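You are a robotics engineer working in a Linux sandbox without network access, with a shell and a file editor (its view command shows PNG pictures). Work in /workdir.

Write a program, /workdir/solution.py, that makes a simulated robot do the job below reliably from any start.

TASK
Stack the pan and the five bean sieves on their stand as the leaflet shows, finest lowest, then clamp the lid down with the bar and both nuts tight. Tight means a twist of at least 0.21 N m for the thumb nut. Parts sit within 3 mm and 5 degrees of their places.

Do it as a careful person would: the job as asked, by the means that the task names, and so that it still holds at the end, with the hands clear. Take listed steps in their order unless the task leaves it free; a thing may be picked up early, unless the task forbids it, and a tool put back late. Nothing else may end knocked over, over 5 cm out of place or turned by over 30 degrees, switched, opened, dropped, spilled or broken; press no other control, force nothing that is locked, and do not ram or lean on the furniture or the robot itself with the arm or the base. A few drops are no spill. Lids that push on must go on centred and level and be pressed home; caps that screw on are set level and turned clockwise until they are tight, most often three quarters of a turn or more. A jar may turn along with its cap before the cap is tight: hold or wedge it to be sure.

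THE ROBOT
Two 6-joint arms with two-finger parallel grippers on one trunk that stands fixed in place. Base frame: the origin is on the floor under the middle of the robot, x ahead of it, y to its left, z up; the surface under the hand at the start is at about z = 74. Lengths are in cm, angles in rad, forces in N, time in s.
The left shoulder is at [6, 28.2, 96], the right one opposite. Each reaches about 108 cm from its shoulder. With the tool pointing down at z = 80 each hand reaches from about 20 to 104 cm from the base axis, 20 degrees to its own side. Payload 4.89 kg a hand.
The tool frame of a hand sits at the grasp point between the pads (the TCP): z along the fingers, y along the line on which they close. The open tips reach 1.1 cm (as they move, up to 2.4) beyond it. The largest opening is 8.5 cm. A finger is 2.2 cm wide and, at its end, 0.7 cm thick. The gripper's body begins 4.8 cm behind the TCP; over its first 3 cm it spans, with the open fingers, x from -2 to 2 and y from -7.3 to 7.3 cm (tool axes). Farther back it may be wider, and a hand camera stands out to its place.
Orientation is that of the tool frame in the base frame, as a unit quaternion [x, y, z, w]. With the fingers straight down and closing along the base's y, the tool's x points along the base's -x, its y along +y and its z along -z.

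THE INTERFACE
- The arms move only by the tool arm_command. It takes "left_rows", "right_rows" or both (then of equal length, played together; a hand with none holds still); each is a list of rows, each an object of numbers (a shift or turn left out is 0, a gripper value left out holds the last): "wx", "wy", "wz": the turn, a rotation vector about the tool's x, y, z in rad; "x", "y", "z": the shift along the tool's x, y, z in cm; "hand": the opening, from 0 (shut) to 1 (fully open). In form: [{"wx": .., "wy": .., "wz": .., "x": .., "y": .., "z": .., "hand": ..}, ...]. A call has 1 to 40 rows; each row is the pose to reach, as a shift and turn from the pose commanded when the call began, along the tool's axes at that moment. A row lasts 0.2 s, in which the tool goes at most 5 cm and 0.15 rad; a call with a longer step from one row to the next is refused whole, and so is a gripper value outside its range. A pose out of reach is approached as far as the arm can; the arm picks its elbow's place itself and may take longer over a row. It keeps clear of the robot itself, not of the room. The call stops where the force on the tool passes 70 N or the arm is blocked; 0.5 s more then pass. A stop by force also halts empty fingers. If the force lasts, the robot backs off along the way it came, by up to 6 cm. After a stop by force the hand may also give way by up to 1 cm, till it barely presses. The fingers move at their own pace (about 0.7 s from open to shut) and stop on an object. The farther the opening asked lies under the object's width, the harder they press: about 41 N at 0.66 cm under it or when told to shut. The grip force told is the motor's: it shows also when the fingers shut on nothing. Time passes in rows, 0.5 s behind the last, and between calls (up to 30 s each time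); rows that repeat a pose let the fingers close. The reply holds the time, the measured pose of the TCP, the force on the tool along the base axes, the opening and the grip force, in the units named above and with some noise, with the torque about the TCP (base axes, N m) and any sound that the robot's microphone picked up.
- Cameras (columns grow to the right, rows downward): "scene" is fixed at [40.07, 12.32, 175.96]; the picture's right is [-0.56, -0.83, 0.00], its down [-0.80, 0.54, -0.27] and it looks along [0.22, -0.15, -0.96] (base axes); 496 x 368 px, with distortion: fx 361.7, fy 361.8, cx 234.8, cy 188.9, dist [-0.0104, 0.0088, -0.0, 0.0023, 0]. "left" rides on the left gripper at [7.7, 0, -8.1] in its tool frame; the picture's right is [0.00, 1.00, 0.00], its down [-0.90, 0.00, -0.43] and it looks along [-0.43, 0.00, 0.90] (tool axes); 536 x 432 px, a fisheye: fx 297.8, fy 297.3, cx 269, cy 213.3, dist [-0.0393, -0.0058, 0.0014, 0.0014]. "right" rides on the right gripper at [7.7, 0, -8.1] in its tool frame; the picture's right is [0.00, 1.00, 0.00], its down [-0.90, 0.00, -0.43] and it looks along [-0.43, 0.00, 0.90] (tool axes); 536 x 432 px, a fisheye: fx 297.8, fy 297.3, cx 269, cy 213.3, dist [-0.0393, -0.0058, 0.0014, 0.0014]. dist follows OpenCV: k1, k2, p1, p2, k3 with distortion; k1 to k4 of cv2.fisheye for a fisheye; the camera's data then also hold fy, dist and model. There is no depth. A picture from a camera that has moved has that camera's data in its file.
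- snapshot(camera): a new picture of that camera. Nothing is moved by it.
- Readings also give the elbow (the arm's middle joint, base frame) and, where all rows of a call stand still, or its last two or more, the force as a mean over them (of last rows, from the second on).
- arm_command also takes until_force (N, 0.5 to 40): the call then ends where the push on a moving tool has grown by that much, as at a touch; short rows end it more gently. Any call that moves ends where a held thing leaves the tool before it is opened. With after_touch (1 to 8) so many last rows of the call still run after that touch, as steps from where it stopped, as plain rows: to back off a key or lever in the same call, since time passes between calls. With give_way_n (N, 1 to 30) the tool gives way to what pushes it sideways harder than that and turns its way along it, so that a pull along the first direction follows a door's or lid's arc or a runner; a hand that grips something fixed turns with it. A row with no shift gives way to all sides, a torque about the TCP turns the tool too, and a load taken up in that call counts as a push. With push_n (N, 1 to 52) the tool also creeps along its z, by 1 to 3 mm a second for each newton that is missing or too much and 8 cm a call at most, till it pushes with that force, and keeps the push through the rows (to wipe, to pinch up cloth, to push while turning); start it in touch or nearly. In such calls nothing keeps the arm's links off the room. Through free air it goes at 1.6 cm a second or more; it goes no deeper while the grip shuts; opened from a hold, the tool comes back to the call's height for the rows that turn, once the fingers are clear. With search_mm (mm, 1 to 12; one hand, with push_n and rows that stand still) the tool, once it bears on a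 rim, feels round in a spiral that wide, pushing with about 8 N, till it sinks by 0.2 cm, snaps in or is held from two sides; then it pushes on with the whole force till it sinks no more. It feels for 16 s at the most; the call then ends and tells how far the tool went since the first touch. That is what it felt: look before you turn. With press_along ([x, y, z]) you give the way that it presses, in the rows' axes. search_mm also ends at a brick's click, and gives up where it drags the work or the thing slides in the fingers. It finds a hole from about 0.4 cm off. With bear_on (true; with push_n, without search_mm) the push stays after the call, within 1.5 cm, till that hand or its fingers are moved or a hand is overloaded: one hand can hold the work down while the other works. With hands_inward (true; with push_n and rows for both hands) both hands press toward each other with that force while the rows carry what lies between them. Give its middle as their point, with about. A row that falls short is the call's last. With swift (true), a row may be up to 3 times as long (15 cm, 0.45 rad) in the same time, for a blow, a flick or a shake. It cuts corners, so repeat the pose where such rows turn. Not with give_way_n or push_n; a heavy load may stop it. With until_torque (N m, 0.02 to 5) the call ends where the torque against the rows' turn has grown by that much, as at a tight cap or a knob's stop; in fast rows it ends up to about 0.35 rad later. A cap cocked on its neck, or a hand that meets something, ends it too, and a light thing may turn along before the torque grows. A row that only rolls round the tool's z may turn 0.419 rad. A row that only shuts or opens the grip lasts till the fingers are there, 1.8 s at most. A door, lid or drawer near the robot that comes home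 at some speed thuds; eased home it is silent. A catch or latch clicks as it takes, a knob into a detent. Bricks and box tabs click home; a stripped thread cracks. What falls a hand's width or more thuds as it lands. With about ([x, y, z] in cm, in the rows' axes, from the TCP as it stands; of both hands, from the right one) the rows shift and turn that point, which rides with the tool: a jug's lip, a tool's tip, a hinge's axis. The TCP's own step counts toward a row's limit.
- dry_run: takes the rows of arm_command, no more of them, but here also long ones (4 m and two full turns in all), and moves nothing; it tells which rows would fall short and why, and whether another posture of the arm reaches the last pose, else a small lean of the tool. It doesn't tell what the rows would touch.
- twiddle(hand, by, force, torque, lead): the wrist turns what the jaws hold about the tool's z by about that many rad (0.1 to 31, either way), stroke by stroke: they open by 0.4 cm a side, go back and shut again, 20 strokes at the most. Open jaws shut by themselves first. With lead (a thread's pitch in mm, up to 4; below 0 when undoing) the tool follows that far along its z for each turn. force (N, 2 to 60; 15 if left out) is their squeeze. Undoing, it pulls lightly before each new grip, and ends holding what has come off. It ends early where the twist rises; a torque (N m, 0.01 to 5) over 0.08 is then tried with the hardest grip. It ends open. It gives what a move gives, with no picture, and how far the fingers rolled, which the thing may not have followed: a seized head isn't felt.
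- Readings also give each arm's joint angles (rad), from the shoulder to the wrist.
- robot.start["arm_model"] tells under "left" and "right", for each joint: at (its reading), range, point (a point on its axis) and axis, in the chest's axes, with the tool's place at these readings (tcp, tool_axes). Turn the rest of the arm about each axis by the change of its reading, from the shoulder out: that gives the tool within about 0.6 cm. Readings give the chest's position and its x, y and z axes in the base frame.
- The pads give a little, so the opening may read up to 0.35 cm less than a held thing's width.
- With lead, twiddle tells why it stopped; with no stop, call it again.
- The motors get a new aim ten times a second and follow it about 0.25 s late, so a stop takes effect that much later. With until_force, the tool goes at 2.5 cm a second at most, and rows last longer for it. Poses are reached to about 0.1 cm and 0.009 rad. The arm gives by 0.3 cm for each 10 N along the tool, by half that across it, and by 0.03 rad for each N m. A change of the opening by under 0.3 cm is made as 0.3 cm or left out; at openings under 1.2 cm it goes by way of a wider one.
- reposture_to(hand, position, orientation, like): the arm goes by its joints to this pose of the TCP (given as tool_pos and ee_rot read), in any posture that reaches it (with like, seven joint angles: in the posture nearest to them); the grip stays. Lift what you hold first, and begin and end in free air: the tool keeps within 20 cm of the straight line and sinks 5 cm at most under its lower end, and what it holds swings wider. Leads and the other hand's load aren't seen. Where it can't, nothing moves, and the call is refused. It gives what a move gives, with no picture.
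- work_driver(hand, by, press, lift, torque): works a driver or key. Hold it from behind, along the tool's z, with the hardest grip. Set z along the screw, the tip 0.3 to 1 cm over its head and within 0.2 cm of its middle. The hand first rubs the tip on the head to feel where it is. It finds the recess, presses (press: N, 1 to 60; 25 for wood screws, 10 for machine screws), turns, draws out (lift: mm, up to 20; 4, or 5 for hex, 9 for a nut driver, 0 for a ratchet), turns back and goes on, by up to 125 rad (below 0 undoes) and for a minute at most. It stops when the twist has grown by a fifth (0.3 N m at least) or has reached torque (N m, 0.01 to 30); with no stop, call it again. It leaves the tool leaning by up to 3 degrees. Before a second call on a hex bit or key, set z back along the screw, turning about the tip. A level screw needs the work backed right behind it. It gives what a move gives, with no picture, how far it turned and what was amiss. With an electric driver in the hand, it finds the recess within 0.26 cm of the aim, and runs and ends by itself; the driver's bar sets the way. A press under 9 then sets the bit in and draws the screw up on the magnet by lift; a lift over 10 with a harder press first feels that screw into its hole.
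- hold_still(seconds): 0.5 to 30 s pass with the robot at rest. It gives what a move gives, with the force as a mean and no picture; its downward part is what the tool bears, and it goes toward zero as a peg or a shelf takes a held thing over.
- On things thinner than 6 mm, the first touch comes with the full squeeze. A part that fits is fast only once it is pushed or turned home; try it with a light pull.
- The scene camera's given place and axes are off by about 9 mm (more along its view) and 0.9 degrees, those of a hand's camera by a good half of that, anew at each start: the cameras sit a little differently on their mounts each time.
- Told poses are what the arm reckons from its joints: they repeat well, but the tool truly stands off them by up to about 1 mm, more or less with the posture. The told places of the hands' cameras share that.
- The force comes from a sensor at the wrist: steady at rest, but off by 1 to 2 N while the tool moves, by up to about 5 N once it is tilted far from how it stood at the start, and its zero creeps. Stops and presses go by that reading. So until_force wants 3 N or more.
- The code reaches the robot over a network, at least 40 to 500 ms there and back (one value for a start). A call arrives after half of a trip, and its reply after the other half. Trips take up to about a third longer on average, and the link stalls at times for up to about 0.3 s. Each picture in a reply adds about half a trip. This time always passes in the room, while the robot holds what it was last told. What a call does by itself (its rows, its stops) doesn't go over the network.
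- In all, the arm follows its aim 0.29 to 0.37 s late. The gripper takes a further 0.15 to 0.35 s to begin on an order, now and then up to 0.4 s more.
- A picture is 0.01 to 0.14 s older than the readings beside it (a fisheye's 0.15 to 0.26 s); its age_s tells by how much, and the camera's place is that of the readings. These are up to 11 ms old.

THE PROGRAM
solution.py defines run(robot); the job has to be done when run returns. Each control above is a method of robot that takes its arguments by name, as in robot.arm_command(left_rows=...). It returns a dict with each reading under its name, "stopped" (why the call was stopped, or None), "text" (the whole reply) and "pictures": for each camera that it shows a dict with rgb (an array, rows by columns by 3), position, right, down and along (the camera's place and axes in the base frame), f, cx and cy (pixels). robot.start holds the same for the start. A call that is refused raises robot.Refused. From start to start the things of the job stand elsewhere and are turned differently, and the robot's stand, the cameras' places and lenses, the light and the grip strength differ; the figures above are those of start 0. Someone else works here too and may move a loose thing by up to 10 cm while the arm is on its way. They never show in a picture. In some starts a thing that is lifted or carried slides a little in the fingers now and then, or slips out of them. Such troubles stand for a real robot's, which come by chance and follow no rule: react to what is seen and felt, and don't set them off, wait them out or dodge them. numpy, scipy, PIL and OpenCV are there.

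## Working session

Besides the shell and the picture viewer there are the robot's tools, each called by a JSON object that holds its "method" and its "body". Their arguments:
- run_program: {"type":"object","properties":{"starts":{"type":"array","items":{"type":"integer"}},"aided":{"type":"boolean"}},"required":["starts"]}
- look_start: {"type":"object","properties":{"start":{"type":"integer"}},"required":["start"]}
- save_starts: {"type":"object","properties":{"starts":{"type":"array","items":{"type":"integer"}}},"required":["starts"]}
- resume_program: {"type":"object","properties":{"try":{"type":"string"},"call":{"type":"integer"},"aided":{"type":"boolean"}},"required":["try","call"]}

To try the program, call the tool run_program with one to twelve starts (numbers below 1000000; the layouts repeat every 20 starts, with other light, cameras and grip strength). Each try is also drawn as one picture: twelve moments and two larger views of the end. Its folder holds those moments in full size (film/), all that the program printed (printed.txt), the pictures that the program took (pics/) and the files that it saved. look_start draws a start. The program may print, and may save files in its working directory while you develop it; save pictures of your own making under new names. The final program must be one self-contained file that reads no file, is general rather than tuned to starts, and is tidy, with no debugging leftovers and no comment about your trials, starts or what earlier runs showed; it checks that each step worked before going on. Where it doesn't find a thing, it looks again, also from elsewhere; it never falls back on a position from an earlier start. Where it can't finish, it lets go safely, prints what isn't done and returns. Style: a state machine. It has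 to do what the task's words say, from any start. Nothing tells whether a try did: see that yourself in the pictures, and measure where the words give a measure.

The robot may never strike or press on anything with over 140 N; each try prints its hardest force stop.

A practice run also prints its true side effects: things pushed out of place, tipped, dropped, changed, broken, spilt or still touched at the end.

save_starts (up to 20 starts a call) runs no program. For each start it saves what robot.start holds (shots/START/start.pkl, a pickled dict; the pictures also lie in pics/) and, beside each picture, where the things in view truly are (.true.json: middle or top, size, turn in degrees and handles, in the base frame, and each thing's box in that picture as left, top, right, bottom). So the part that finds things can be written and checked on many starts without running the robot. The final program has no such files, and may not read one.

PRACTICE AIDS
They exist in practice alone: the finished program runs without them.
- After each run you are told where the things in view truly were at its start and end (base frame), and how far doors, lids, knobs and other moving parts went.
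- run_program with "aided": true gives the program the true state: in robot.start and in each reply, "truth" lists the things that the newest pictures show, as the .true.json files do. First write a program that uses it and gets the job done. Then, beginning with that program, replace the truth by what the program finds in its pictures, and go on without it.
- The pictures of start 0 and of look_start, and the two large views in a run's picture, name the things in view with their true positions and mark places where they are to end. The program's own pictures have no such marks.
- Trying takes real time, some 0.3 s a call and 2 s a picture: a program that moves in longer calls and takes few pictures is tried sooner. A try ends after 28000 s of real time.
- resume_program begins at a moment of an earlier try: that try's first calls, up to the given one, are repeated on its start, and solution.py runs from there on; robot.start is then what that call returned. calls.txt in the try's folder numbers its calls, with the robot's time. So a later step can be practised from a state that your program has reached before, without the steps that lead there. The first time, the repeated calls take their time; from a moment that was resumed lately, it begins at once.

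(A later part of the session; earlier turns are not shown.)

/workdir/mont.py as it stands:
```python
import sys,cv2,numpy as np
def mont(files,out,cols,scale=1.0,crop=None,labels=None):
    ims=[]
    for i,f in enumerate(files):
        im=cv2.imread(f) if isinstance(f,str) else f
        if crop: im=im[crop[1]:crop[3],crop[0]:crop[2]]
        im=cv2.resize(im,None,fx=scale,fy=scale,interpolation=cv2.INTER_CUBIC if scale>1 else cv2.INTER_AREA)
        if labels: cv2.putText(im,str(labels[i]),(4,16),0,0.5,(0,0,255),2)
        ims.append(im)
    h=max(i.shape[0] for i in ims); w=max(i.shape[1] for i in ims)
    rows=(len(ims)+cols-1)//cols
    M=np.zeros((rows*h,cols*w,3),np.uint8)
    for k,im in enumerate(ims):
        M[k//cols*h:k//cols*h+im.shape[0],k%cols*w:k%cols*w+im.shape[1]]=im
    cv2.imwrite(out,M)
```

View /workdir/v/a.png

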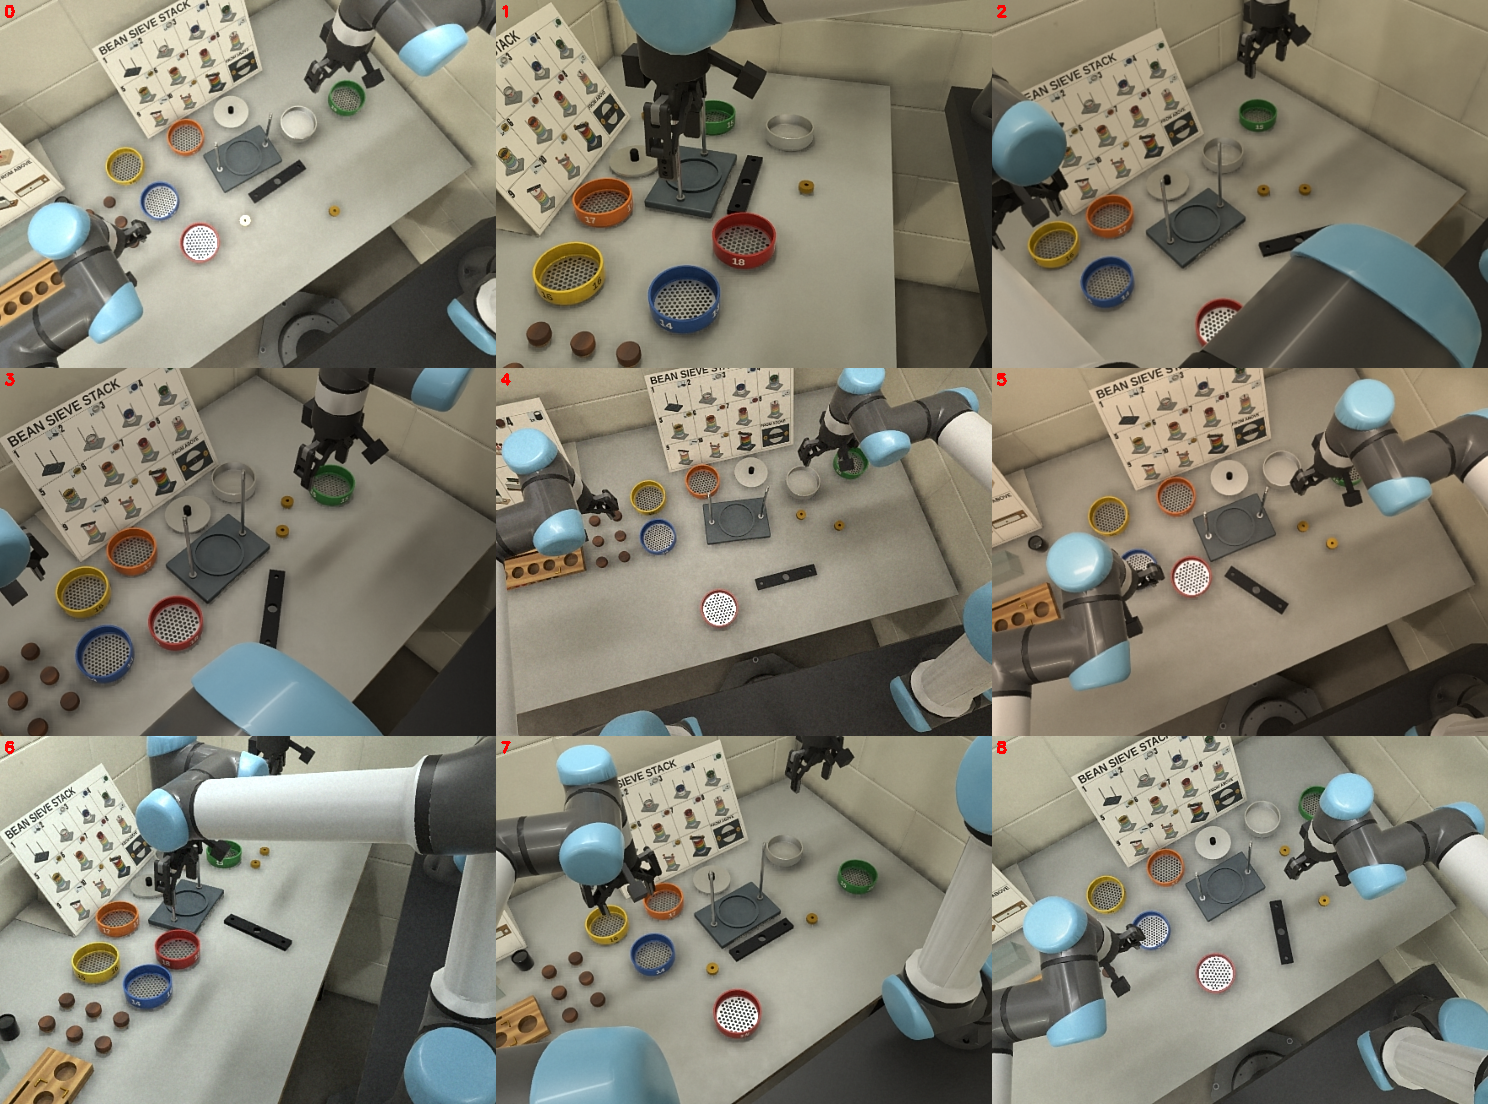

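View /workdir/v/b.png

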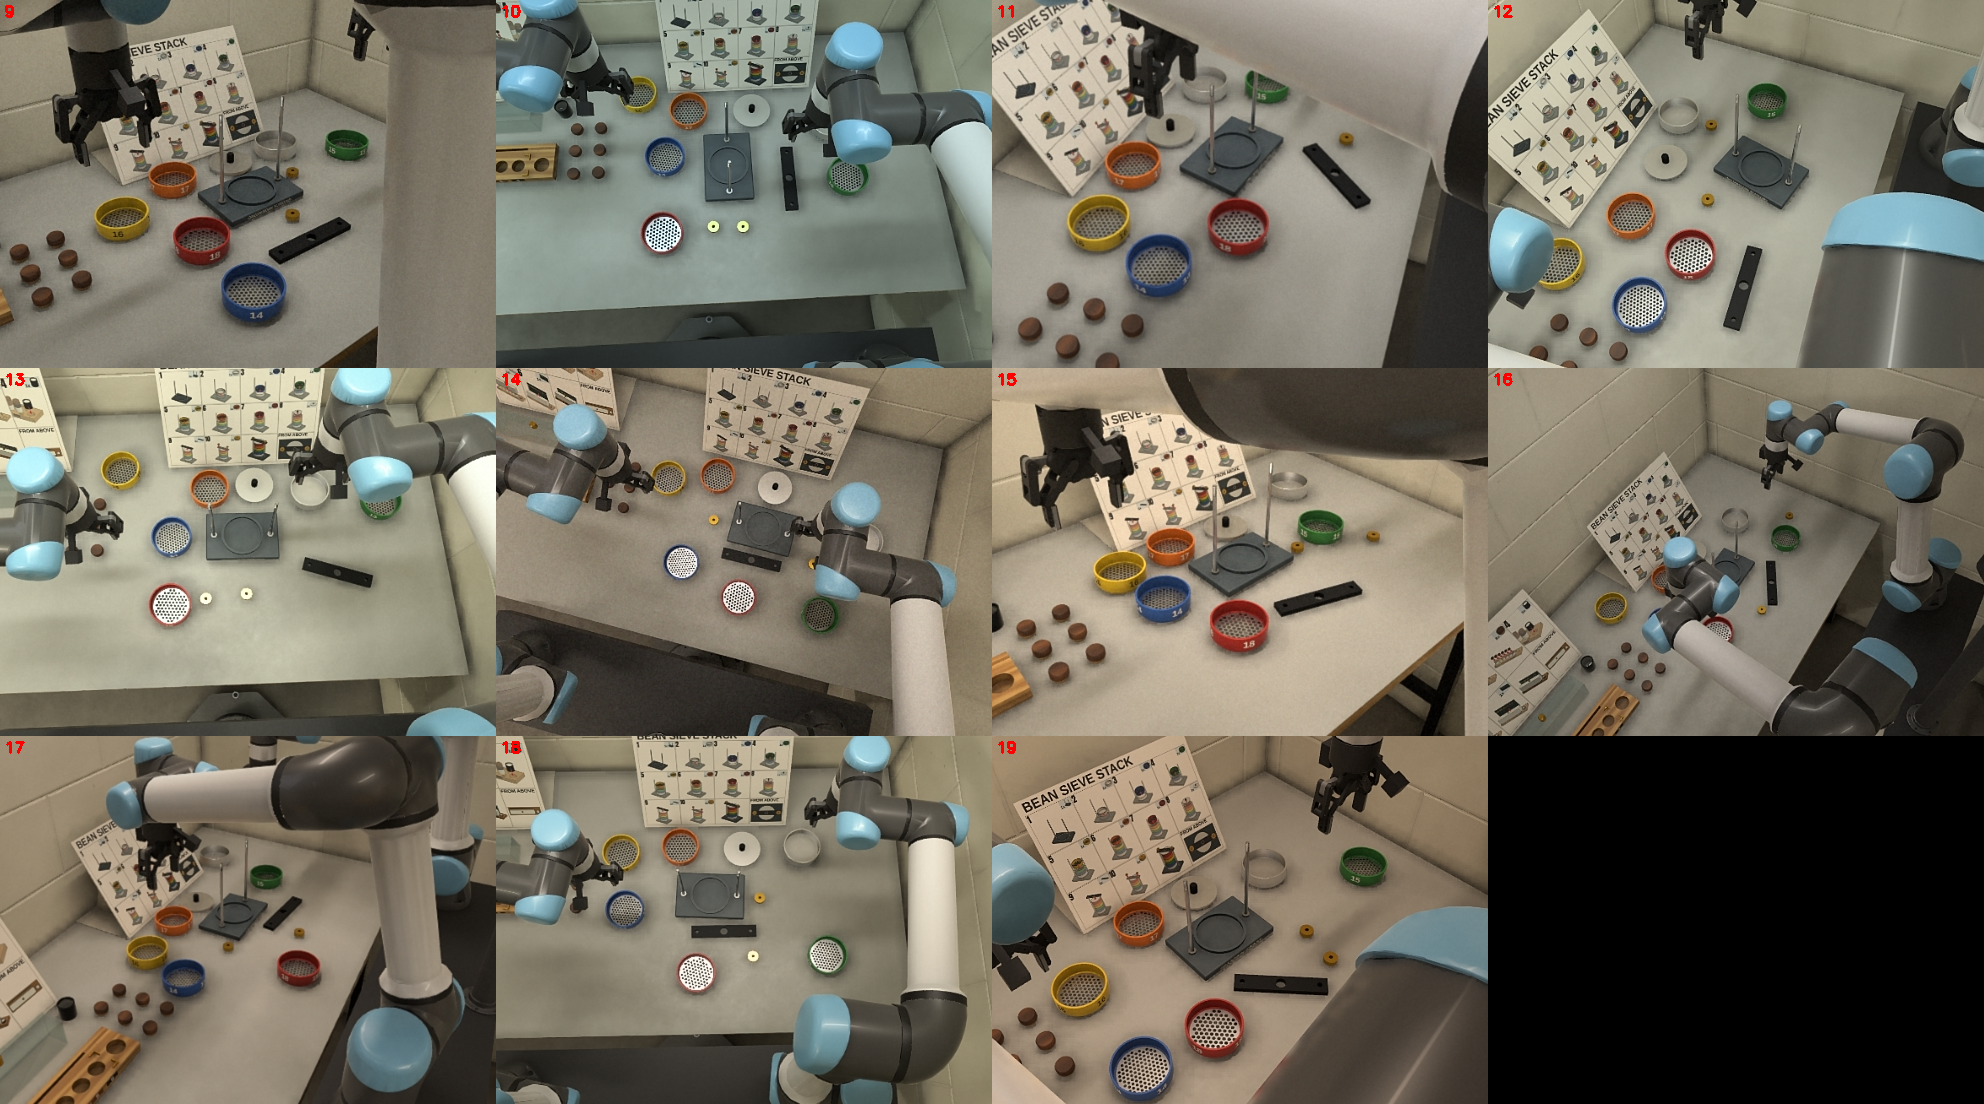

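View /workdir/v/c.png

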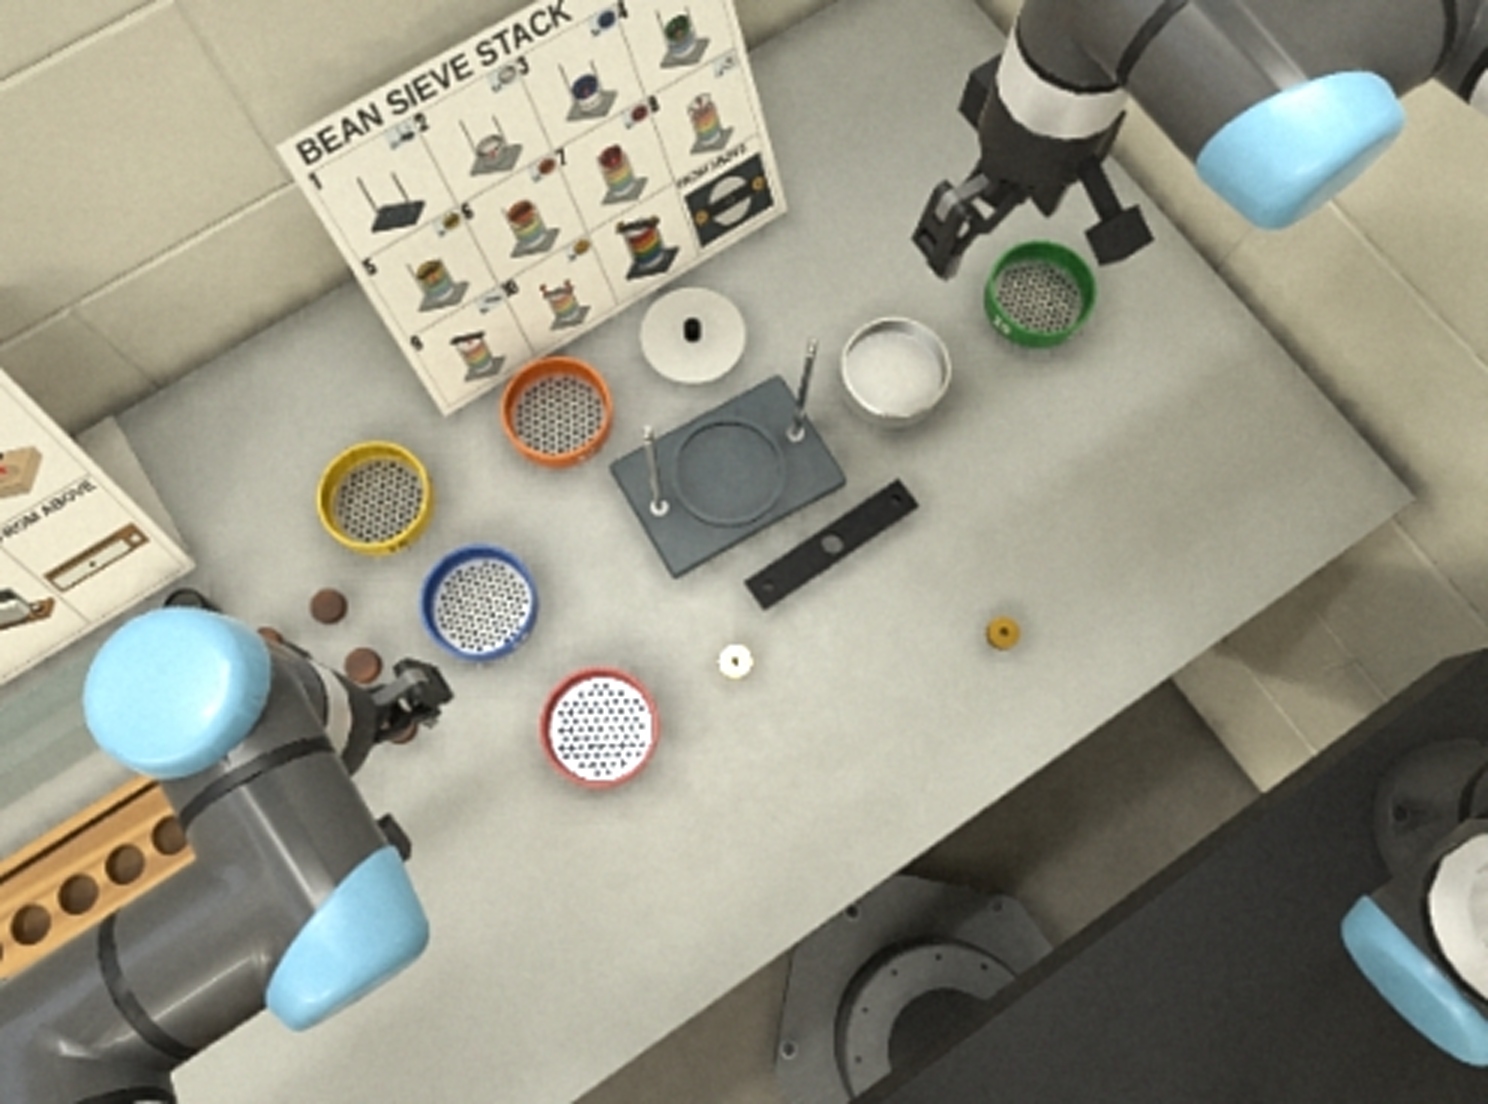

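{"method": "look_start", "body": {"start": 12}}

```text
clock: 0.0
left_tool_pos: [67.95, 34.28, 99.56]
left_ee_rot: [-0.001, 1.0, 0.0, 0.0]
left_wrist_force: [0.0, 0.0, 0.0]
left_torque: [0.0, 0.0, 0.0]
left_width: 8.53
left_gripper_force: 0.2
left_joint angles: [-0.093, 0.33, 0.0, 1.564, 1.894, 1.571, -0.091]
left_elbow: [19.79, 42.61, 136.2]
right_tool_pos: [61.84, -26.07, 105.27]
right_ee_rot: [0.0, 1.0, 0.0, 0.0]
right_wrist_force: [0.0, 0.0, 0.0]
right_torque: [0.0, 0.0, 0.0]
right_width: 8.53
right_gripper_force: 0.0
right_joint angles: [0.045, 0.194, 0.0, 1.588, 1.782, 1.571, 0.045]
right_elbow: [14.11, -40.9, 137.69]
chest position: [0.01, -0.02, 95.99]
chest axes: [[1.0, 0.0, 0.0], [0.0, 1.0, 0.0], [0.0, 0.0, 1.0]]
pictures: runs/002_start12/pics/000_scene.png, runs/002_start12/pics/000_right.png, runs/002_start12/pics/000_left.png
```

```bash
cd /workdir; python3 -c "
from mont import *
mont([f'shots/{i}/pics/000_right.png' for i in [0,2,4,7,9,10,12,13,15]],'v/a.png',3,labels=[0,2,4,7,9,10,12,13,15])
"; ls -R . | grep -v shots | head -40; cat shots/12/pics/000_right.true.json
```

```text
.:
mont.py
pics
runs
start0
v

./pics:

./runs:
002_start12

./runs/002_start12:
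pics

./runs/002_start12/pics:
000_left.json
000_left.png
000_right.json
000_right.png
000_scene.json
000_scene.png

0
1
10
11
12
13
14
15
16
17
18
19
2
3
4
5
6
{"time_s": 0.0, "things": [{"name": "sieve stand", "centre": [46.3, -21.4, 85.1], "size": [19.6, 13.2, 22.3], "yaw": 169.0, "tilt": 0, "foot_top_z": [74.0, 96.3], "box": [237, -106, 435, 118]}, {"name": "silver catch pan", "centre": [72.6, -29.1, 75.8], "size": [10.7, 10.7, 3.6], "yaw": 88.0, "tilt": 0, "foot_top_z": [74.0, 77.6], "box": [207, 178, 284, 255]}, {"name": "blue sieve", "centre": [56.2, 20.4, 75.8], "size": [10.7, 10.7, 3.6], "yaw": -2.0, "tilt": 0, "foot_top_z": [74.0, 77.6], "box": [498, 93, 553, 169]}, {"name": "green sieve", "centre": [53.2, -43.5, 75.8], "size": [10.7, 10.7, 3.6], "yaw": 34.0, "tilt": 0, "foot_top_z": [74.0, 77.6], "box": [89, 37, 182, 131]}, {"name": "yellow sieve", "centre": [76.6, 19.6, 75.8], "size": [10.7, 10.7, 3.6], "yaw": 77.0, "tilt": 0, "foot_top_z": [74.0, 77.6], "box": [477, 207, 523, 264]}, {"name": "orange sieve", "centre": [68.4, 3.0, 75.8], "size": [10.7, 10.7, 3.6], "yaw": -100.0, "tilt": 0, "foot_top_z": [74.0, 77.6], "box": [419, 155, 481, 228]}, {"name": "red sieve", "centre": [51.8, 6.3, 75.8], "size": [10.7, 10.7, 3.6], "yaw": -70.0, "tilt": 0, "foot_top_z": [74.0, 77.6], "box": [441, 46, 517, 137]}, {"name": "sieve lid", "centre": [69.0, -14.5, 75.7], "size": [10.7, 10.7, 3.5], "yaw": -35.0, "tilt": 0, "foot_top_z": [74.0, 77.5], "box": [311, 154, 384, 225]}, {"name": "black clamp bar", "centre": [38.9, 7.7, 74.6], "size": [18.4, 3.4, 1.2], "yaw": -83.0, "tilt": 0, "foot_top_z": [74.0, 75.2], "box": [425, -16, 531, 60]}, {"name": "thumb nut", "centre": [63.7, -30.1, 74.8], "size": [3.0, 3.0, 1.6], "yaw": -6.0, "tilt": 0, "foot_top_z": [74.0, 75.6], "box":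 [225, 142, 248, 166]}, {"name": "thumb nut", "centre": [54.6, -8.4, 74.8], "size": [3.0, 3.0, 1.6], "yaw": 34.0, "tilt": 0, "foot_top_z": [74.0, 75.6], "box": [385, 82, 411, 107]}, {"name": "cork stopper", "centre": [69.1, 36.8, 75.1], "size": [3.3, 3.3, 2.3], "yaw": 90.0, "tilt": 0, "foot_top_z": [74.0, 76.3], "box": [544, 192, 557, 208]}, {"name": "cork stopper", "centre": [69.1, 30.0, 75.1], "size": [3.3, 3.3, 2.3], "yaw": 90.0, "tilt": 0, "foot_top_z": [74.0, 76.3], "box": [530, 191, 544, 208]}, {"name": "cork stopper", "centre": [62.3, 36.8, 75.1], "size": [3.3, 3.3, 2.3], "yaw": 90.0, "tilt": 0, "foot_top_z": [74.0, 76.3], "box": [551, 162, 565, 181]}, {"name": "cork stopper", "centre": [62.3, 30.0, 75.1], "size": [3.3, 3.3, 2.3], "yaw": 90.0, "tilt": 0, "foot_top_z": [74.0, 76.3], "box": [536, 159, 552, 179]}, {"name": "black loupe", "centre": [75.5, 41.0, 76.0], "size": [4.0, 4.0, 4.0], "yaw": 90.0, "tilt": 0, "foot_top_z": [74.0, 78.0], "box": [542, 216, 562, 239]}]}
```

View /workdir/v/a.png

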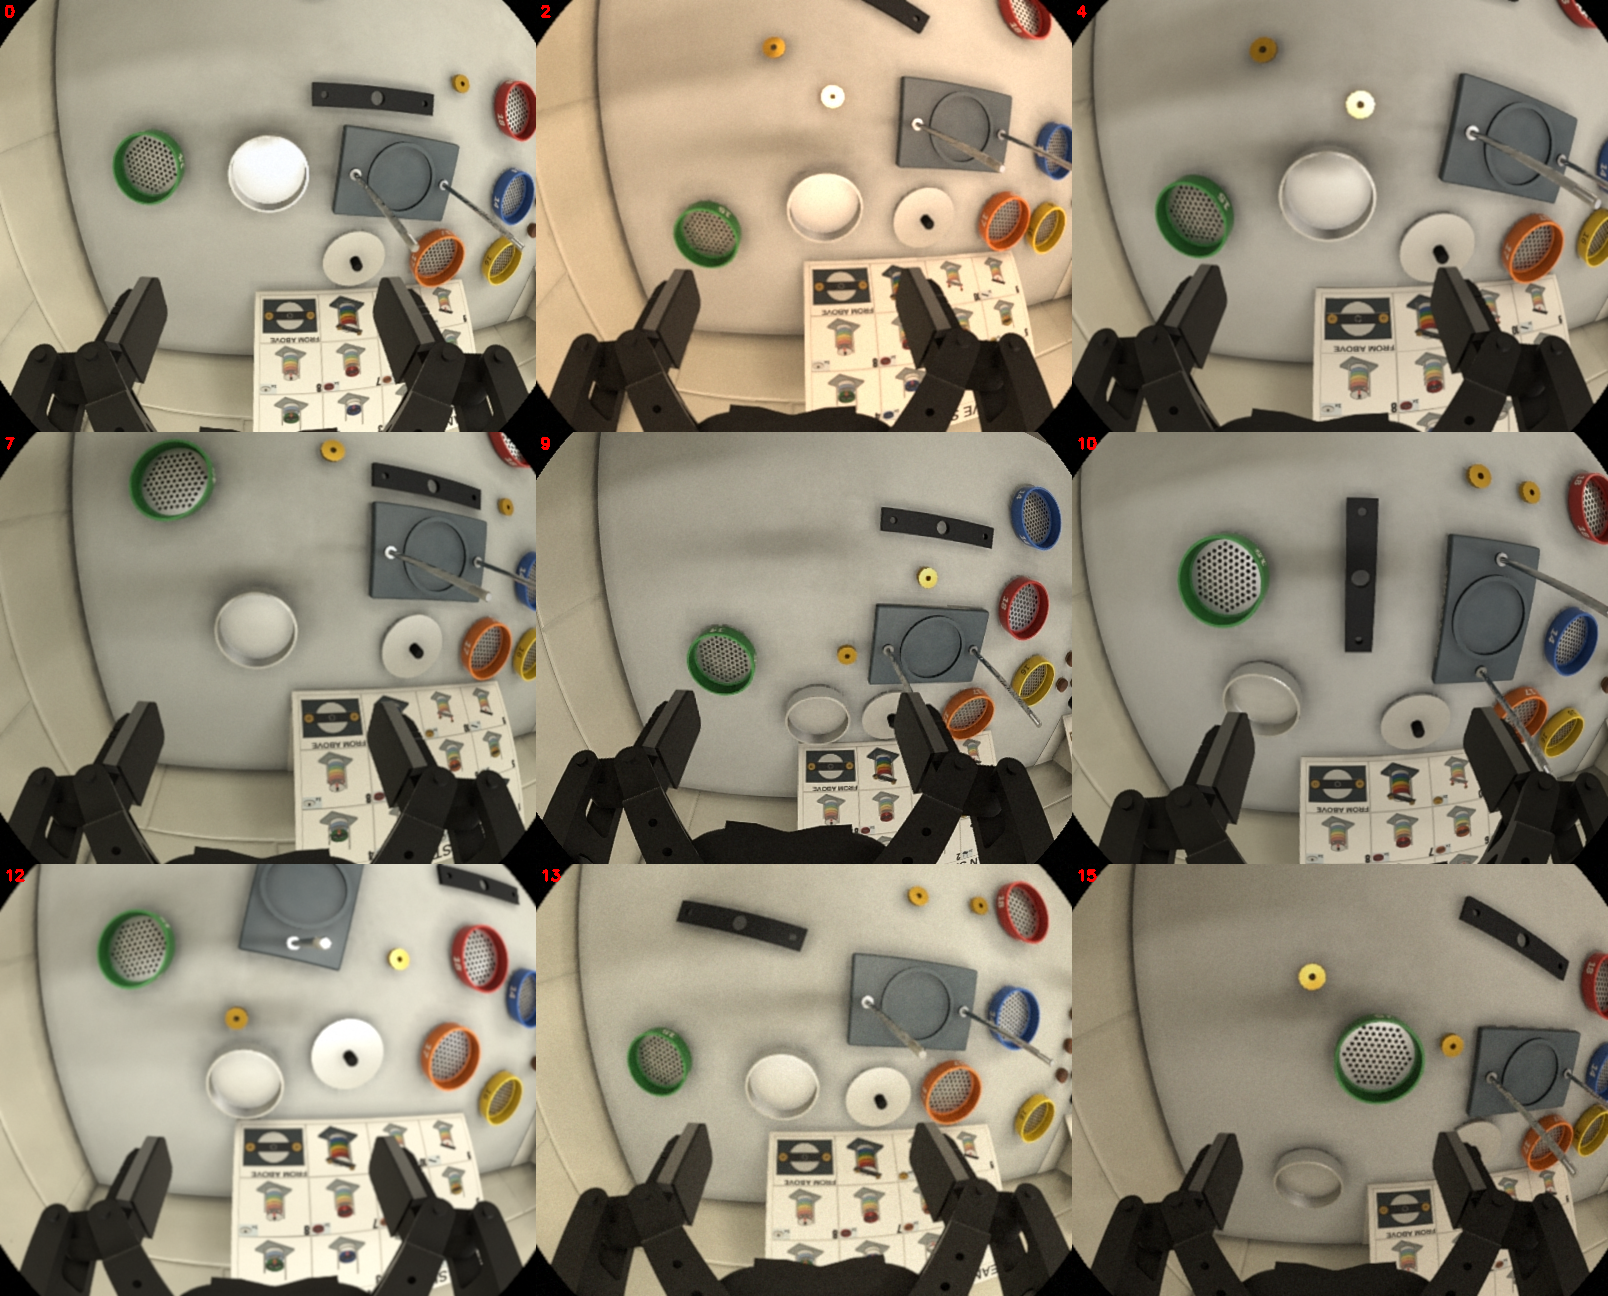

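View /workdir/runs/002_start12/pics/000_scene.png

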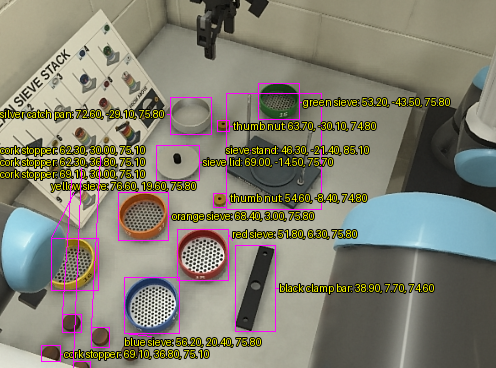

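```bash
cd /workdir; cat > lib0.py <<'E'
import numpy as np, cv2, pickle, time
from scipy.spatial.transform import Rotation as Rot

def down(yaw):
    """tool z down; tool x (camera side) points along heading yaw"""
    x=np.array([np.cos(yaw),np.sin(yaw),0.]); z=np.array([0,0,-1.])
    return np.column_stack([x,np.cross(z,x),z])
CAMP=np.array([7.7,0,-8.1])
CAMR=np.column_stack([[0,1,0],[-0.9028,0,-0.43],[-0.43,0,0.9028]])
def cam_look(pos,target,up):
    a=np.array(target,float)-pos; a/=np.linalg.norm(a)
    d=-np.array(up,float); d-=a*(d@a); d/=np.linalg.norm(d)
    Rc=np.column_stack([np.cross(d,a),d,a])
    R=Rot.from_matrix(Rc@CAMR.T).as_matrix()
    return np.array(pos)-R@CAMP,R
class B:
    def __init__(s,robot):
        s.r=robot; s.last=robot.start; s.n=0; s.log=[]
    def pose(s,h):
        return np.array(s.last[h+'_tool_pos'],float),Rot.from_quat(s.last[h+'_ee_rot']).as_matrix()
    def call(s,name,**k):
        t=time.time()
        r=getattr(s.r,name)(**k)
        if 'left_tool_pos' in r or 'right_tool_pos' in r: s.last={**s.last,**r}
        return r
    def move(s,h,p,R=None,hand=None,v=4.0,w=0.13,settle=2,**k):
        p0,R0=s.pose(h)
        if R is None: R=R0
        d=R0.T@(np.array(p,float)-p0); rv=Rot.from_matrix(R0.T@R).as_rotvec()
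        n=int(max(1,np.ceil(max(np.linalg.norm(d)/v,np.linalg.norm(rv)/w))))
        if n>36:
            s.move(h,(p0+p)/2,R0@Rot.from_rotvec(rv/2).as_matrix(),hand,v,w,0,**k)
            return s.move(h,p,R,hand,v,w,settle,**k)
        rows=[]
        for f in list(np.arange(1,n+1)/n)+[1]*settle:
            r=dict(zip(['x','y','z','wx','wy','wz'],map(float,np.r_[d*f,rv*f])))
            if hand is not None: r['hand']=hand
            rows.append(r)
        r=s.call('arm_command',**{h+'_rows':rows},**k)
        p1,R1=s.pose(h)
        print('move',h,np.round(p,2),'->',p1,'rot err %.3f'%np.linalg.norm(Rot.from_matrix(R1.T@R).as_rotvec()),r['stopped'],'F',r.get(h+'_wrist_force'),'w',r.get(h+'_width'),list(r['pictures']),'t',r.get('clock'))
        return r
    def snap(s,c,tag=''):
        r=s.call('snapshot',camera=c)
        pic=r['pictures'][c]
        s.log.append(dict(tag=tag,cam=c,pic=pic,read={k:v for k,v in s.last.items() if k not in('pictures','text','arm_model')},truth=r.get('truth')))
        pickle.dump(s.log[-1],open('snap_%03d.pkl'%s.n,'wb'))
        cv2.imwrite('snap_%03d.png'%s.n,pic['rgb'][...,::-1])
        print('snap',s.n,tag); s.n+=1
        return r
E
cat lib0.py > solution.py; cat >> solution.py <<'E'
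def run(robot):
    b=B(robot)
    print(robot.start.keys())
    h='right'
    r=b.move(h,[64,-28,110],down(np.pi)); print(r['text']); print(r.keys())
    r=b.snap(h,'first'); print(r['text']); print(r.keys())
    def look(h,pos,tgt,up,tag,via=None):
        p,R=cam_look(np.array(pos,float),tgt,up)
        p0,R0=b.pose(h)
        z=max(p0[2],p[2],104) if via is None else via
        b.move(h,[p0[0],p0[1],z]); b.move(h,[p[0],p[1],z],R); b.move(h,p,R); b.snap(h,tag)
    def top(h,p,tag,yaw=np.pi):
        b.move(h,p,down(yaw)); b.snap(h,tag)
    top(h,[68.4,-28.6,88],'pan')
    top(h,[68.4,-28.6,81],'pan')
    top(h,[67.2,-45.9,81],'green')
    top(h,[67.2,-45.9,88],'green')
    top(h,[41.5,-21.6,88],'nut')
    top(h,[41.5,-21.6,78],'nut')
    top(h,[50,-21.6,84],'bar')
    top(h,[57.6,-13.5,84],'bar')
    top(h,[57.6,-13.5,104],'stand')
    top(h,[69,-9,104],'stand')
    top(h,[69,-9,99],'stand')
    top(h,[69.5,-16.4,99],'rod')
    top(h,[76,-16.4,99],'rod')
    top(h,[76,-9,104],'stand')
    # leaflet
    look(h,[72,-10,114],[100,-10,88],[0,0,1],'leaflet',via=108)
    b.snap('scene')
    # side views
    look(h,[44,-13,102],[69,-9,88],[0,0,1],'stand side')
    look(h,[56,-16,104],[69,-16,96],[0,0,1],'rod side')
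    look(h,[50,-38,88],[67,-38,76],[0,0,1],'pan side')
    look(h,[30,-21.6,90],[41.5,-21.6,74],[0,0,1],'nut side')
    b.move(h,[55,-25,105],down(np.pi))
    b.move(h,[55,-12,108],down(np.pi),hand=0.25)
    look('left',[55,25,118],[55,-12,114],[0,0,1],'gripper',via=110)
    b.move(h,[55,-12,108],down(np.pi/2))
    b.snap('left','gripper2')
    b.snap('right','fingers')
    b.snap('scene')
E
```

```text
(no output)
```

{"method": "run_program", "body": {"starts": [0], "aided": true}}

```text
start 0: the program ran to its end; ended at 81 s after 61 calls; force stops 0; side effects: none; picture: runs/003_start0/film.png
truly, at the start (base frame, cm): sieve stand middle [69.0, -9.0, 85.1], turned -94.0 degrees; silver catch pan middle [68.4, -28.6, 75.8], turned -66.0 degrees; blue sieve middle [71.1, 17.8, 75.8], turned -76.0 degrees; green sieve middle [67.2, -45.9, 75.8], turned 7.0 degrees; yellow sieve middle [85.7, 20.8, 75.8], turned 83.0 degrees; orange sieve middle [83.5, 1.5, 75.8], turned -90.0 degrees; red sieve middle [55.0, 14.6, 75.8], turned 119.0 degrees; sieve lid middle [83.5, -14.5, 75.7], turned 90.0 degrees; black clamp bar middle [57.6, -13.5, 74.6], turned -89.0 degrees; thumb nut middle [53.2, 0.8, 74.8], turned -151.0 degrees; thumb nut middle [41.5, -21.6, 74.8], turned 88.0 degrees; cork stopper middle [65.5, 30.0, 75.1], turned 90.0 degrees; cork stopper middle [65.5, 36.8, 75.1], turned 90.0 degrees; cork stopper middle [72.3, 30.0, 75.1], turned 90.0 degrees; cork stopper middle [72.3, 36.8, 75.1], turned 90.0 degrees; cork stopper middle [79.1, 30.0, 75.1], turned 90.0 degrees
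truly, at the end (base frame, cm): sieve stand middle [69.0, -9.0, 85.1], turned -94.0 degrees; silver catch pan middle [68.4, -28.6, 75.8], turned -66.0 degrees; blue sieve middle [71.1, 17.8, 75.8], turned -76.0 degrees; green sieve middle [67.2, -45.9, 75.8], turned 7.0 degrees; yellow sieve middle [85.7, 20.8, 75.8], turned 83.0 degrees; orange sieve middle [83.5, 1.5, 75.8], turned -90.0 degrees; red sieve middle [55.0, 14.6, 75.8], turned 119.0 degrees; sieve lid middle [83.5, -14.5, 75.7], turned 90.0 degrees; black clamp bar middle [57.6, -13.5, 74.6], turned -89.0 degrees; thumb nut middle [53.2, 0.8, 74.8], turned -151.0 degrees; thumb nut middle [41.5, -21.6, 74.8], turned 88.0 degrees; cork stopper middle [65.5, 30.0, 75.1], turned 90.0 degrees; cork stopper middle [72.3, 30.0, 75.1], turned 90.0 degrees
8.01] rot err 0.000 None F [0.2, -0.1, -0.2] w 8.51 [] t 32.9
move right [ 77.42 -10.   108.  ] -> [ 77.45  -9.98 108.04] rot err 0.006 None F [-1.3, -0.2, 1.4] w 8.51 [] t 39.1
move right [ 77.42 -10.   104.23] -> [ 77.45  -9.98 104.23] rot err 0.007 None F [-1.6, -0.2, 1.7] w 8.51 [] t 40.5
snap 15 leaflet
snap 16 
move right [ 77.45  -9.98 104.23] -> [ 77.45  -9.98 104.24] rot err 0.000 None F [-1.7, -0.1, 1.9] w 8.51 [] t 42.3
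move right [ 51.52 -11.8  104.23] -> [ 56.4  -11.36 104.16] rot err 0.082 None F [-2.0, 0.1, 1.8] w 8.51 [] t 44.3
move right [ 51.52 -11.8   93.82] -> [ 52.69 -11.62  96.38] rot err 0.060 None F [-2.3, -0.3, 2.5] w 8.51 [] t 45.7
snap 17 stand side
move right [ 52.69 -11.62 104.  ] -> [ 52.71 -11.56 104.04] rot err 0.001 None F [-2.1, 0.0, 1.9] w 8.51 [] t 47.5
move right [ 63.23 -16.   104.  ] -> [ 63.21 -15.87 104.01] rot err 0.042 None F [-1.9, -0.1, 1.8] w 8.51 [] t 49.5
move right [ 63.23 -16.    95.48] -> [ 63.21 -15.87 104.  ] rot err 0.042 None F [-1.6, -0.1, 1.7] w 8.51 [] t 50.5
snap 18 rod side
move right [ 63.21 -15.87 104.  ] -> [ 63.21 -15.87 104.01] rot err 0.000 None F [-1.8, 0.0, 1.8] w 8.51 [] t 52.0
move right [ 56.68 -38.   104.  ] -> [ 60.42 -24.96 103.97] rot err 0.068 None F [-1.7, -0.2, 1.4] w 8.51 [] t 53.4
move right [ 56.68 -38.    79.04] -> [ 59.18 -29.08  95.65] rot err 0.084 None F [-1.8, -0.4, 1.9] w 8.51 [] t 54.8
snap 19 pan side
move right [ 59.18 -29.08 104.  ] -> [ 59.14 -29.1  103.98] rot err 0.002 None F [-1.6, -0.2, 1.3] w 8.51 [] t 56.8
move right [ 33.38 -21.6  104.  ] -> [ 33.4  -21.59 104.03] rot err 0.003 None F [-0.7, -0.5, 1.5] w 8.51 [] t 59.5
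move right [ 33.38 -21.6   79.35] -> [ 33.41 -21.58 103.22] rot err 0.003 None F [-1.0, -0.6, 1.6] w 8.51 [] t 60.5
snap 20 nut side
move right [ 55 -25 105] -> [ 54.99 -25.   105.01] rot err 0.003 None F [-0.4, 0.0, 0.0] w 8.51 [] t 66.9
move right [ 55 -12 108] -> [ 54.91 -11.94 108.04] rot err 0.007 None F [0.0, -0.2, 0.1] w 2.16 [] t 68.8
move left [ 59.19  28.42 110.  ] -> [ 59.19  28.43 110.  ] rot err 0.000 None F [0.3, -1.0, -0.1] w 8.51 [] t 70.6
move left [ 55.    14.81 110.  ] -> [ 55.04  14.83 109.96] rot err 0.001 None F [-0.4, 0.2, 0.1] w 8.51 [] t 75.4
move left [ 55.    14.81 113.41] -> [ 54.94  14.79 113.48] rot err 0.002 None F [-0.4, -0.5, -0.7] w 8.51 [] t 76.9
snap 21 gripper
move right [ 55 -12 108] -> [ 55.   -12.01 108.03] rot err 0.006 None F [-0.1, -0.2, 0.3] w 2.16 [] t 80.8
snap 22 gripper2
snap 23 fingers
snap 24
```

```bash
cd /workdir; ls runs/003_start0 runs/003_start0/pics | head -80; head -c 6000 runs/003_start0/printed.txt; head -20 runs/003_start0/calls.txt | cut -c1-300; python3 -c "
from mont import *
d='runs/003_start0/snap_%03d.png'
mont([d%i for i in range(1,10)],'v/a.png',3,labels=range(1,10))
mont([d%i for i in range(10,19)],'v/b.png',3,labels=range(10,19))
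mont([d%i for i in range(19,25)],'v/c.png',3,labels=range(19,25))
"
```

```text
runs/003_start0:
calls.txt
film
film.png
pics
printed.txt
snap_000.pkl
snap_000.png
snap_001.pkl
snap_001.png
snap_002.pkl
snap_002.png
snap_003.pkl
snap_003.png
snap_004.pkl
snap_004.png
snap_005.pkl
snap_005.png
snap_006.pkl
snap_006.png
snap_007.pkl
snap_007.png
snap_008.pkl
snap_008.png
snap_009.pkl
snap_009.png
snap_010.pkl
snap_010.png
snap_011.pkl
snap_011.png
snap_012.pkl
snap_012.png
snap_013.pkl
snap_013.png
snap_014.pkl
snap_014.png
snap_015.pkl
snap_015.png
snap_016.pkl
snap_016.png
snap_017.pkl
snap_017.png
snap_018.pkl
snap_018.png
snap_019.pkl
snap_019.png
snap_020.pkl
snap_020.png
snap_021.pkl
snap_021.png
snap_022.pkl
snap_022.png
snap_023.pkl
snap_023.png
snap_024.pkl
snap_024.png
solution.py

runs/003_start0/pics:
000_left.json
000_left.png
000_right.json
000_right.png
000_scene.json
000_scene.png
002_right.json
002_right.png
004_right.json
004_right.png
007_right.json
007_right.png
009_right.json
009_right.png
011_right.json
011_right.png
014_right.json
014_right.png
016_right.json
016_right.png
018_right.json
dict_keys(['stopped', 'text', 'clock', 'left_tool_pos', 'left_ee_rot', 'left_wrist_force', 'left_torque', 'left_width', 'left_gripper_force', 'left_joint angles', 'left_elbow', 'right_tool_pos', 'right_ee_rot', 'right_wrist_force', 'right_torque', 'right_width', 'right_gripper_force', 'right_joint angles', 'right_elbow', 'chest position', 'chest axes', 'truth', 'pictures', 'arm_model'])
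move right [ 64 -28 110] -> [ 64.05 -28.05 110.01] rot err 0.004 None F [0.0, -0.4, -0.2] w 8.51 [] t 1.4
clock: 1.4
left_tool_pos: [59.2, 28.4, 99.64]
left_ee_rot: [0.0, 1.0, 0.0, 0.0]
left_wrist_force: [0.5, -0.4, 0.1]
left_mean force: [0.19, -0.17, 0.25]
left_torque: [0.06, 0.06, 0.0]
left_width: 8.51
left_gripper_force: 0.1
left_joint angles: [0.003, 0.157, 0.0, 1.782, 1.941, 1.571, 0.003]
left_elbow: [12.7, 41.29, 138.0]
right_tool_pos: [64.05, -28.05, 110.01]
right_ee_rot: [0.0, 1.0, -0.001, 0.002]
right_wrist_force: [0.0, -0.4, -0.2]
right_mean force: [-0.37, -0.17, -0.14]
right_torque: [0.05, -0.01, -0.03]
right_width: 8.51
right_gripper_force: 0.1
right_joint angles: [0.01, 0.215, 0.0, 1.442, 1.658, 1.573, 0.01]
right_elbow: [15.11, -41.19, 137.52]
right joints allow a turn about the tool's z of: [2.967, -2.967]
chest position: [-0.01, 0.0, 96.0]
chest axes: [[1.0, 0.0, 0.0], [0.0, 1.0, 0.0], [0.0, 0.0, 1.0]]
dict_keys(['stopped', 'text', 'clock', 'left_tool_pos', 'left_ee_rot', 'left_wrist_force', 'left_mean force', 'left_torque', 'left_width', 'left_gripper_force', 'left_joint angles', 'left_elbow', 'right_tool_pos', 'right_ee_rot', 'right_wrist_force', 'right_mean force', 'right_torque', 'right_width', 'right_gripper_force', 'right_joint angles', 'right_elbow', "right joints allow a turn about the tool's z of", 'chest position', 'chest axes', 'truth', 'pictures'])
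snap 0 first
taken
dict_keys(['stopped', 'text', 'taken', 'truth', 'pictures'])
move right [ 68.4 -28.6  88. ] -> [ 68.25 -28.57  87.93] rot err 0.006 None F [-0.2, 0.0, 0.0] w 8.51 [] t 4.0
snap 1 pan
move right [ 68.4 -28.6  81. ] -> [ 68.38 -28.61  81.  ] rot err 0.003 None F [0.2, -0.1, 0.7] w 8.51 [] t 5.8
snap 2 pan
move right [ 67.2 -45.9  81. ] -> [ 67.21 -45.85  81.  ] rot err 0.003 None F [0.0, 0.0, -0.2] w 8.51 [] t 8.2
snap 3 green
move right [ 67.2 -45.9  88. ] -> [ 67.23 -45.88  88.09] rot err 0.008 None F [0.1, 0.0, -0.4] w 8.51 [] t 10.0
snap 4 green
move right [ 41.5 -21.6  88. ] -> [ 41.46 -21.65  87.86] rot err 0.006 None F [0.2, 0.0, -0.2] w 8.51 [] t 13.2
snap 5 nut
move right [ 41.5 -21.6  78. ] -> [ 41.5  -21.53  77.98] rot err 0.004 None F [-0.1, -0.1, 0.2] w 8.51 [] t 15.2
snap 6 nut
move right [ 50.  -21.6  84. ] -> [ 50.03 -21.64  84.01] rot err 0.006 None F [0.1, -0.4, -0.1] w 8.51 [] t 17.2
snap 7 bar
move right [ 57.6 -13.5  84. ] -> [ 57.59 -13.42  84.05] rot err 0.004 None F [0.0, 0.1, -0.1] w 8.51 [] t 19.2
snap 8 bar
move right [ 57.6 -13.5 104. ] -> [ 57.63 -13.53 103.95] rot err 0.005 None F [0.0, -0.4, -0.4] w 8.51 [] t 21.6
snap 9 stand
move right [ 69  -9 104] -> [ 68.99  -9.   103.96] rot err 0.006 None F [0.0, -0.2, 0.0] w 8.51 [] t 23.8
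snap 10 stand
move right [69 -9 99] -> [69.02 -9.01 99.05] rot err 0.004 None F [0.2, 0.1, 0.4] w 8.51 [] t 25.6
snap 11 stand
move right [ 69.5 -16.4  99. ] -> [ 69.5  -16.4   98.93] rot err 0.004 None F [0.0, 0.2, -0.4] w 8.51 [] t 27.3
snap 12 rod
move right [ 76.  -16.4  99. ] -> [ 76.02 -16.39  99.01] rot err 0.004 None F [0.0, -0.1, -0.3] w 8.51 [] t 29.1
snap 13 rod
move right [ 76  -9 104] -> [ 75.93  -8.96 103.94] rot err 0.004 None F [-0.1, -0.5, -0.1] w 8.51 [] t 31.1
snap 14 stand
move right [ 75.93  -8.96 108.  ] -> [ 75.93  -8.97 108.01] rot err 0.000 None F [0.2, -0.1, -0.2] w 8.51 [] t 32.9
move right [ 77.42 -10.   108.  ] -> [ 77.45  -9.98 108.04] rot err 0.006 None F [-1.3, -0.2, 1.4] w 8.51 [] t 39.1
move right [ 77.42 -10.   104.23] -> [ 77.45  -9.98 104.23] rot err 0.007 None F [-1.6, -0.2, 1.7] w 8.51 [] t 40.5
snap 15 leaflet
snap 16 
move right [ 77.45  -9.98 104.23] -> [ 77.45  -9.98 104.24] rot err 0.000 None F [-1.7, -0.1, 1.9] w 8.51 [] t 42.3
move right [ 51.52 -11.8  104.23] -> [ 56.4  -11.36 104.16] rot err 0.082 None F [-2.0, 0.1, 1.8] w 8.51 [] t 44.3
move right [ 51.52 -11.8   93.82] -> [ 52.69 -11.62  96.38] rot err 0.060 None F [-2.3, -0.3, 2.5] w 8.51 [] t 45.7
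snap 17 stand side
move right [ 52.69 -11.62 104.  ] -> [ 52.71 -11.56 104.04] rot err 0.001 None F [-2.1, 0.0, 1.9] w 8.51 [] t 47.5
move right [ 63.23 -16.   104.  ] -> [ 63.21 -15.87 104.01] rot err 0.042 None F [-1.9, -0.1, 1.8] w 8.51 [] t 49.5
move right [ 63.23 -16.    95.48] -> [ 63.21 -15.87 104.  ] rot err 0.042 None F [-1.6, -0.1, 1.7] w 8.51 [] t 50.5
snap 18 rod side
move right [ 63.21 -15.87 104.  ] -> [ 63.21 -15.87 104.01] rot err 0.000 None F [-1.8, 0.0, 1.8] w 8.51 [] t 52.0
move right [ 56.68 -38.   104.  ] -> [ 60.42 -24.96 103.97] rot err 0.068 None F [-1.7, -0.2, 1.4] w 8.51 [] t 53.4
move right [ 56.68 -38.    79.04] -> [ 59.18 -29.08  95.65] rot err 0.084 None F [-1.8, -0.4, 1.9] w 8.51 [] t 54.8
snap 19 pan side
move right [ 59.18 -29.08 104.  ] -> [ 59.14 -29.1  103.98] rot err 0.002 None F [-1.6, -0.2, 1.3] w 8.51 [] t 56.8
move right [ 33.38 -21.6  104.  ] -> [ 33.4  -21.59 104.03] rot err 0.003 None F [-0.7, -0.5, 1.5] w 8.51 [] t 59.5
move right [ 33.38 -21.6   79.35] -> [ 33.41 -21.58 103.22] rot err 0.003 None F [-1.0, -0.6, 1.6] w 8.51 [] t 60.5
snap 20 nut side
move right [ 55 -25 105] -> [ 54.99 -25.   105.01] rot err 0.003 None F [-0.4, 0.0, 0.0] w 8.51 [] t 66.9
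move right [ 55 -12 108] -> [ 54.91 -11.94 108.04] rot err 0.007 None F [0.0, -0.2, 0.1] w 2.16 [] t 68.8
move left [ 59.19  28.42 110.  ] -> [ 59.19  28.43 110.  ] rot err 0.000 None F [0.3, -1.0, -0.1] w 8.51 [] t 70.6
move left [ 55.    14.81 110.  ] -> [ 55.04  14.83 109.96] rot err 0.001 None F [-0.4, 0.2, 0.1] w 8.51 [] t 75.4
move left [ 55.    14.81 113.41] -> [ 54.94  14.79 113.48] rot err 0.002 None F [-0.4, -0.5, -0.7] w 8.51 [] t 76.9
snap 21 gripper
move righ1 1.4 s arm_command
2 1.5 s snapshot
3 4.0 s arm_command
4 4.1 s snapshot
5 5.8 s arm_command
6 5.9 s snapshot
7 8.2 s arm_command
8 8.3 s snapshot
9 10.0 s arm_command
10 10.1 s snapshot
11 13.2 s arm_command
12 13.3 s snapshot
13 15.2 s arm_command
14 15.3 s snapshot
15 17.2 s arm_command
16 17.3 s snapshot
17 19.2 s arm_command
18 19.3 s snapshot
19 21.6 s arm_command
20 21.7 s snapshot
```

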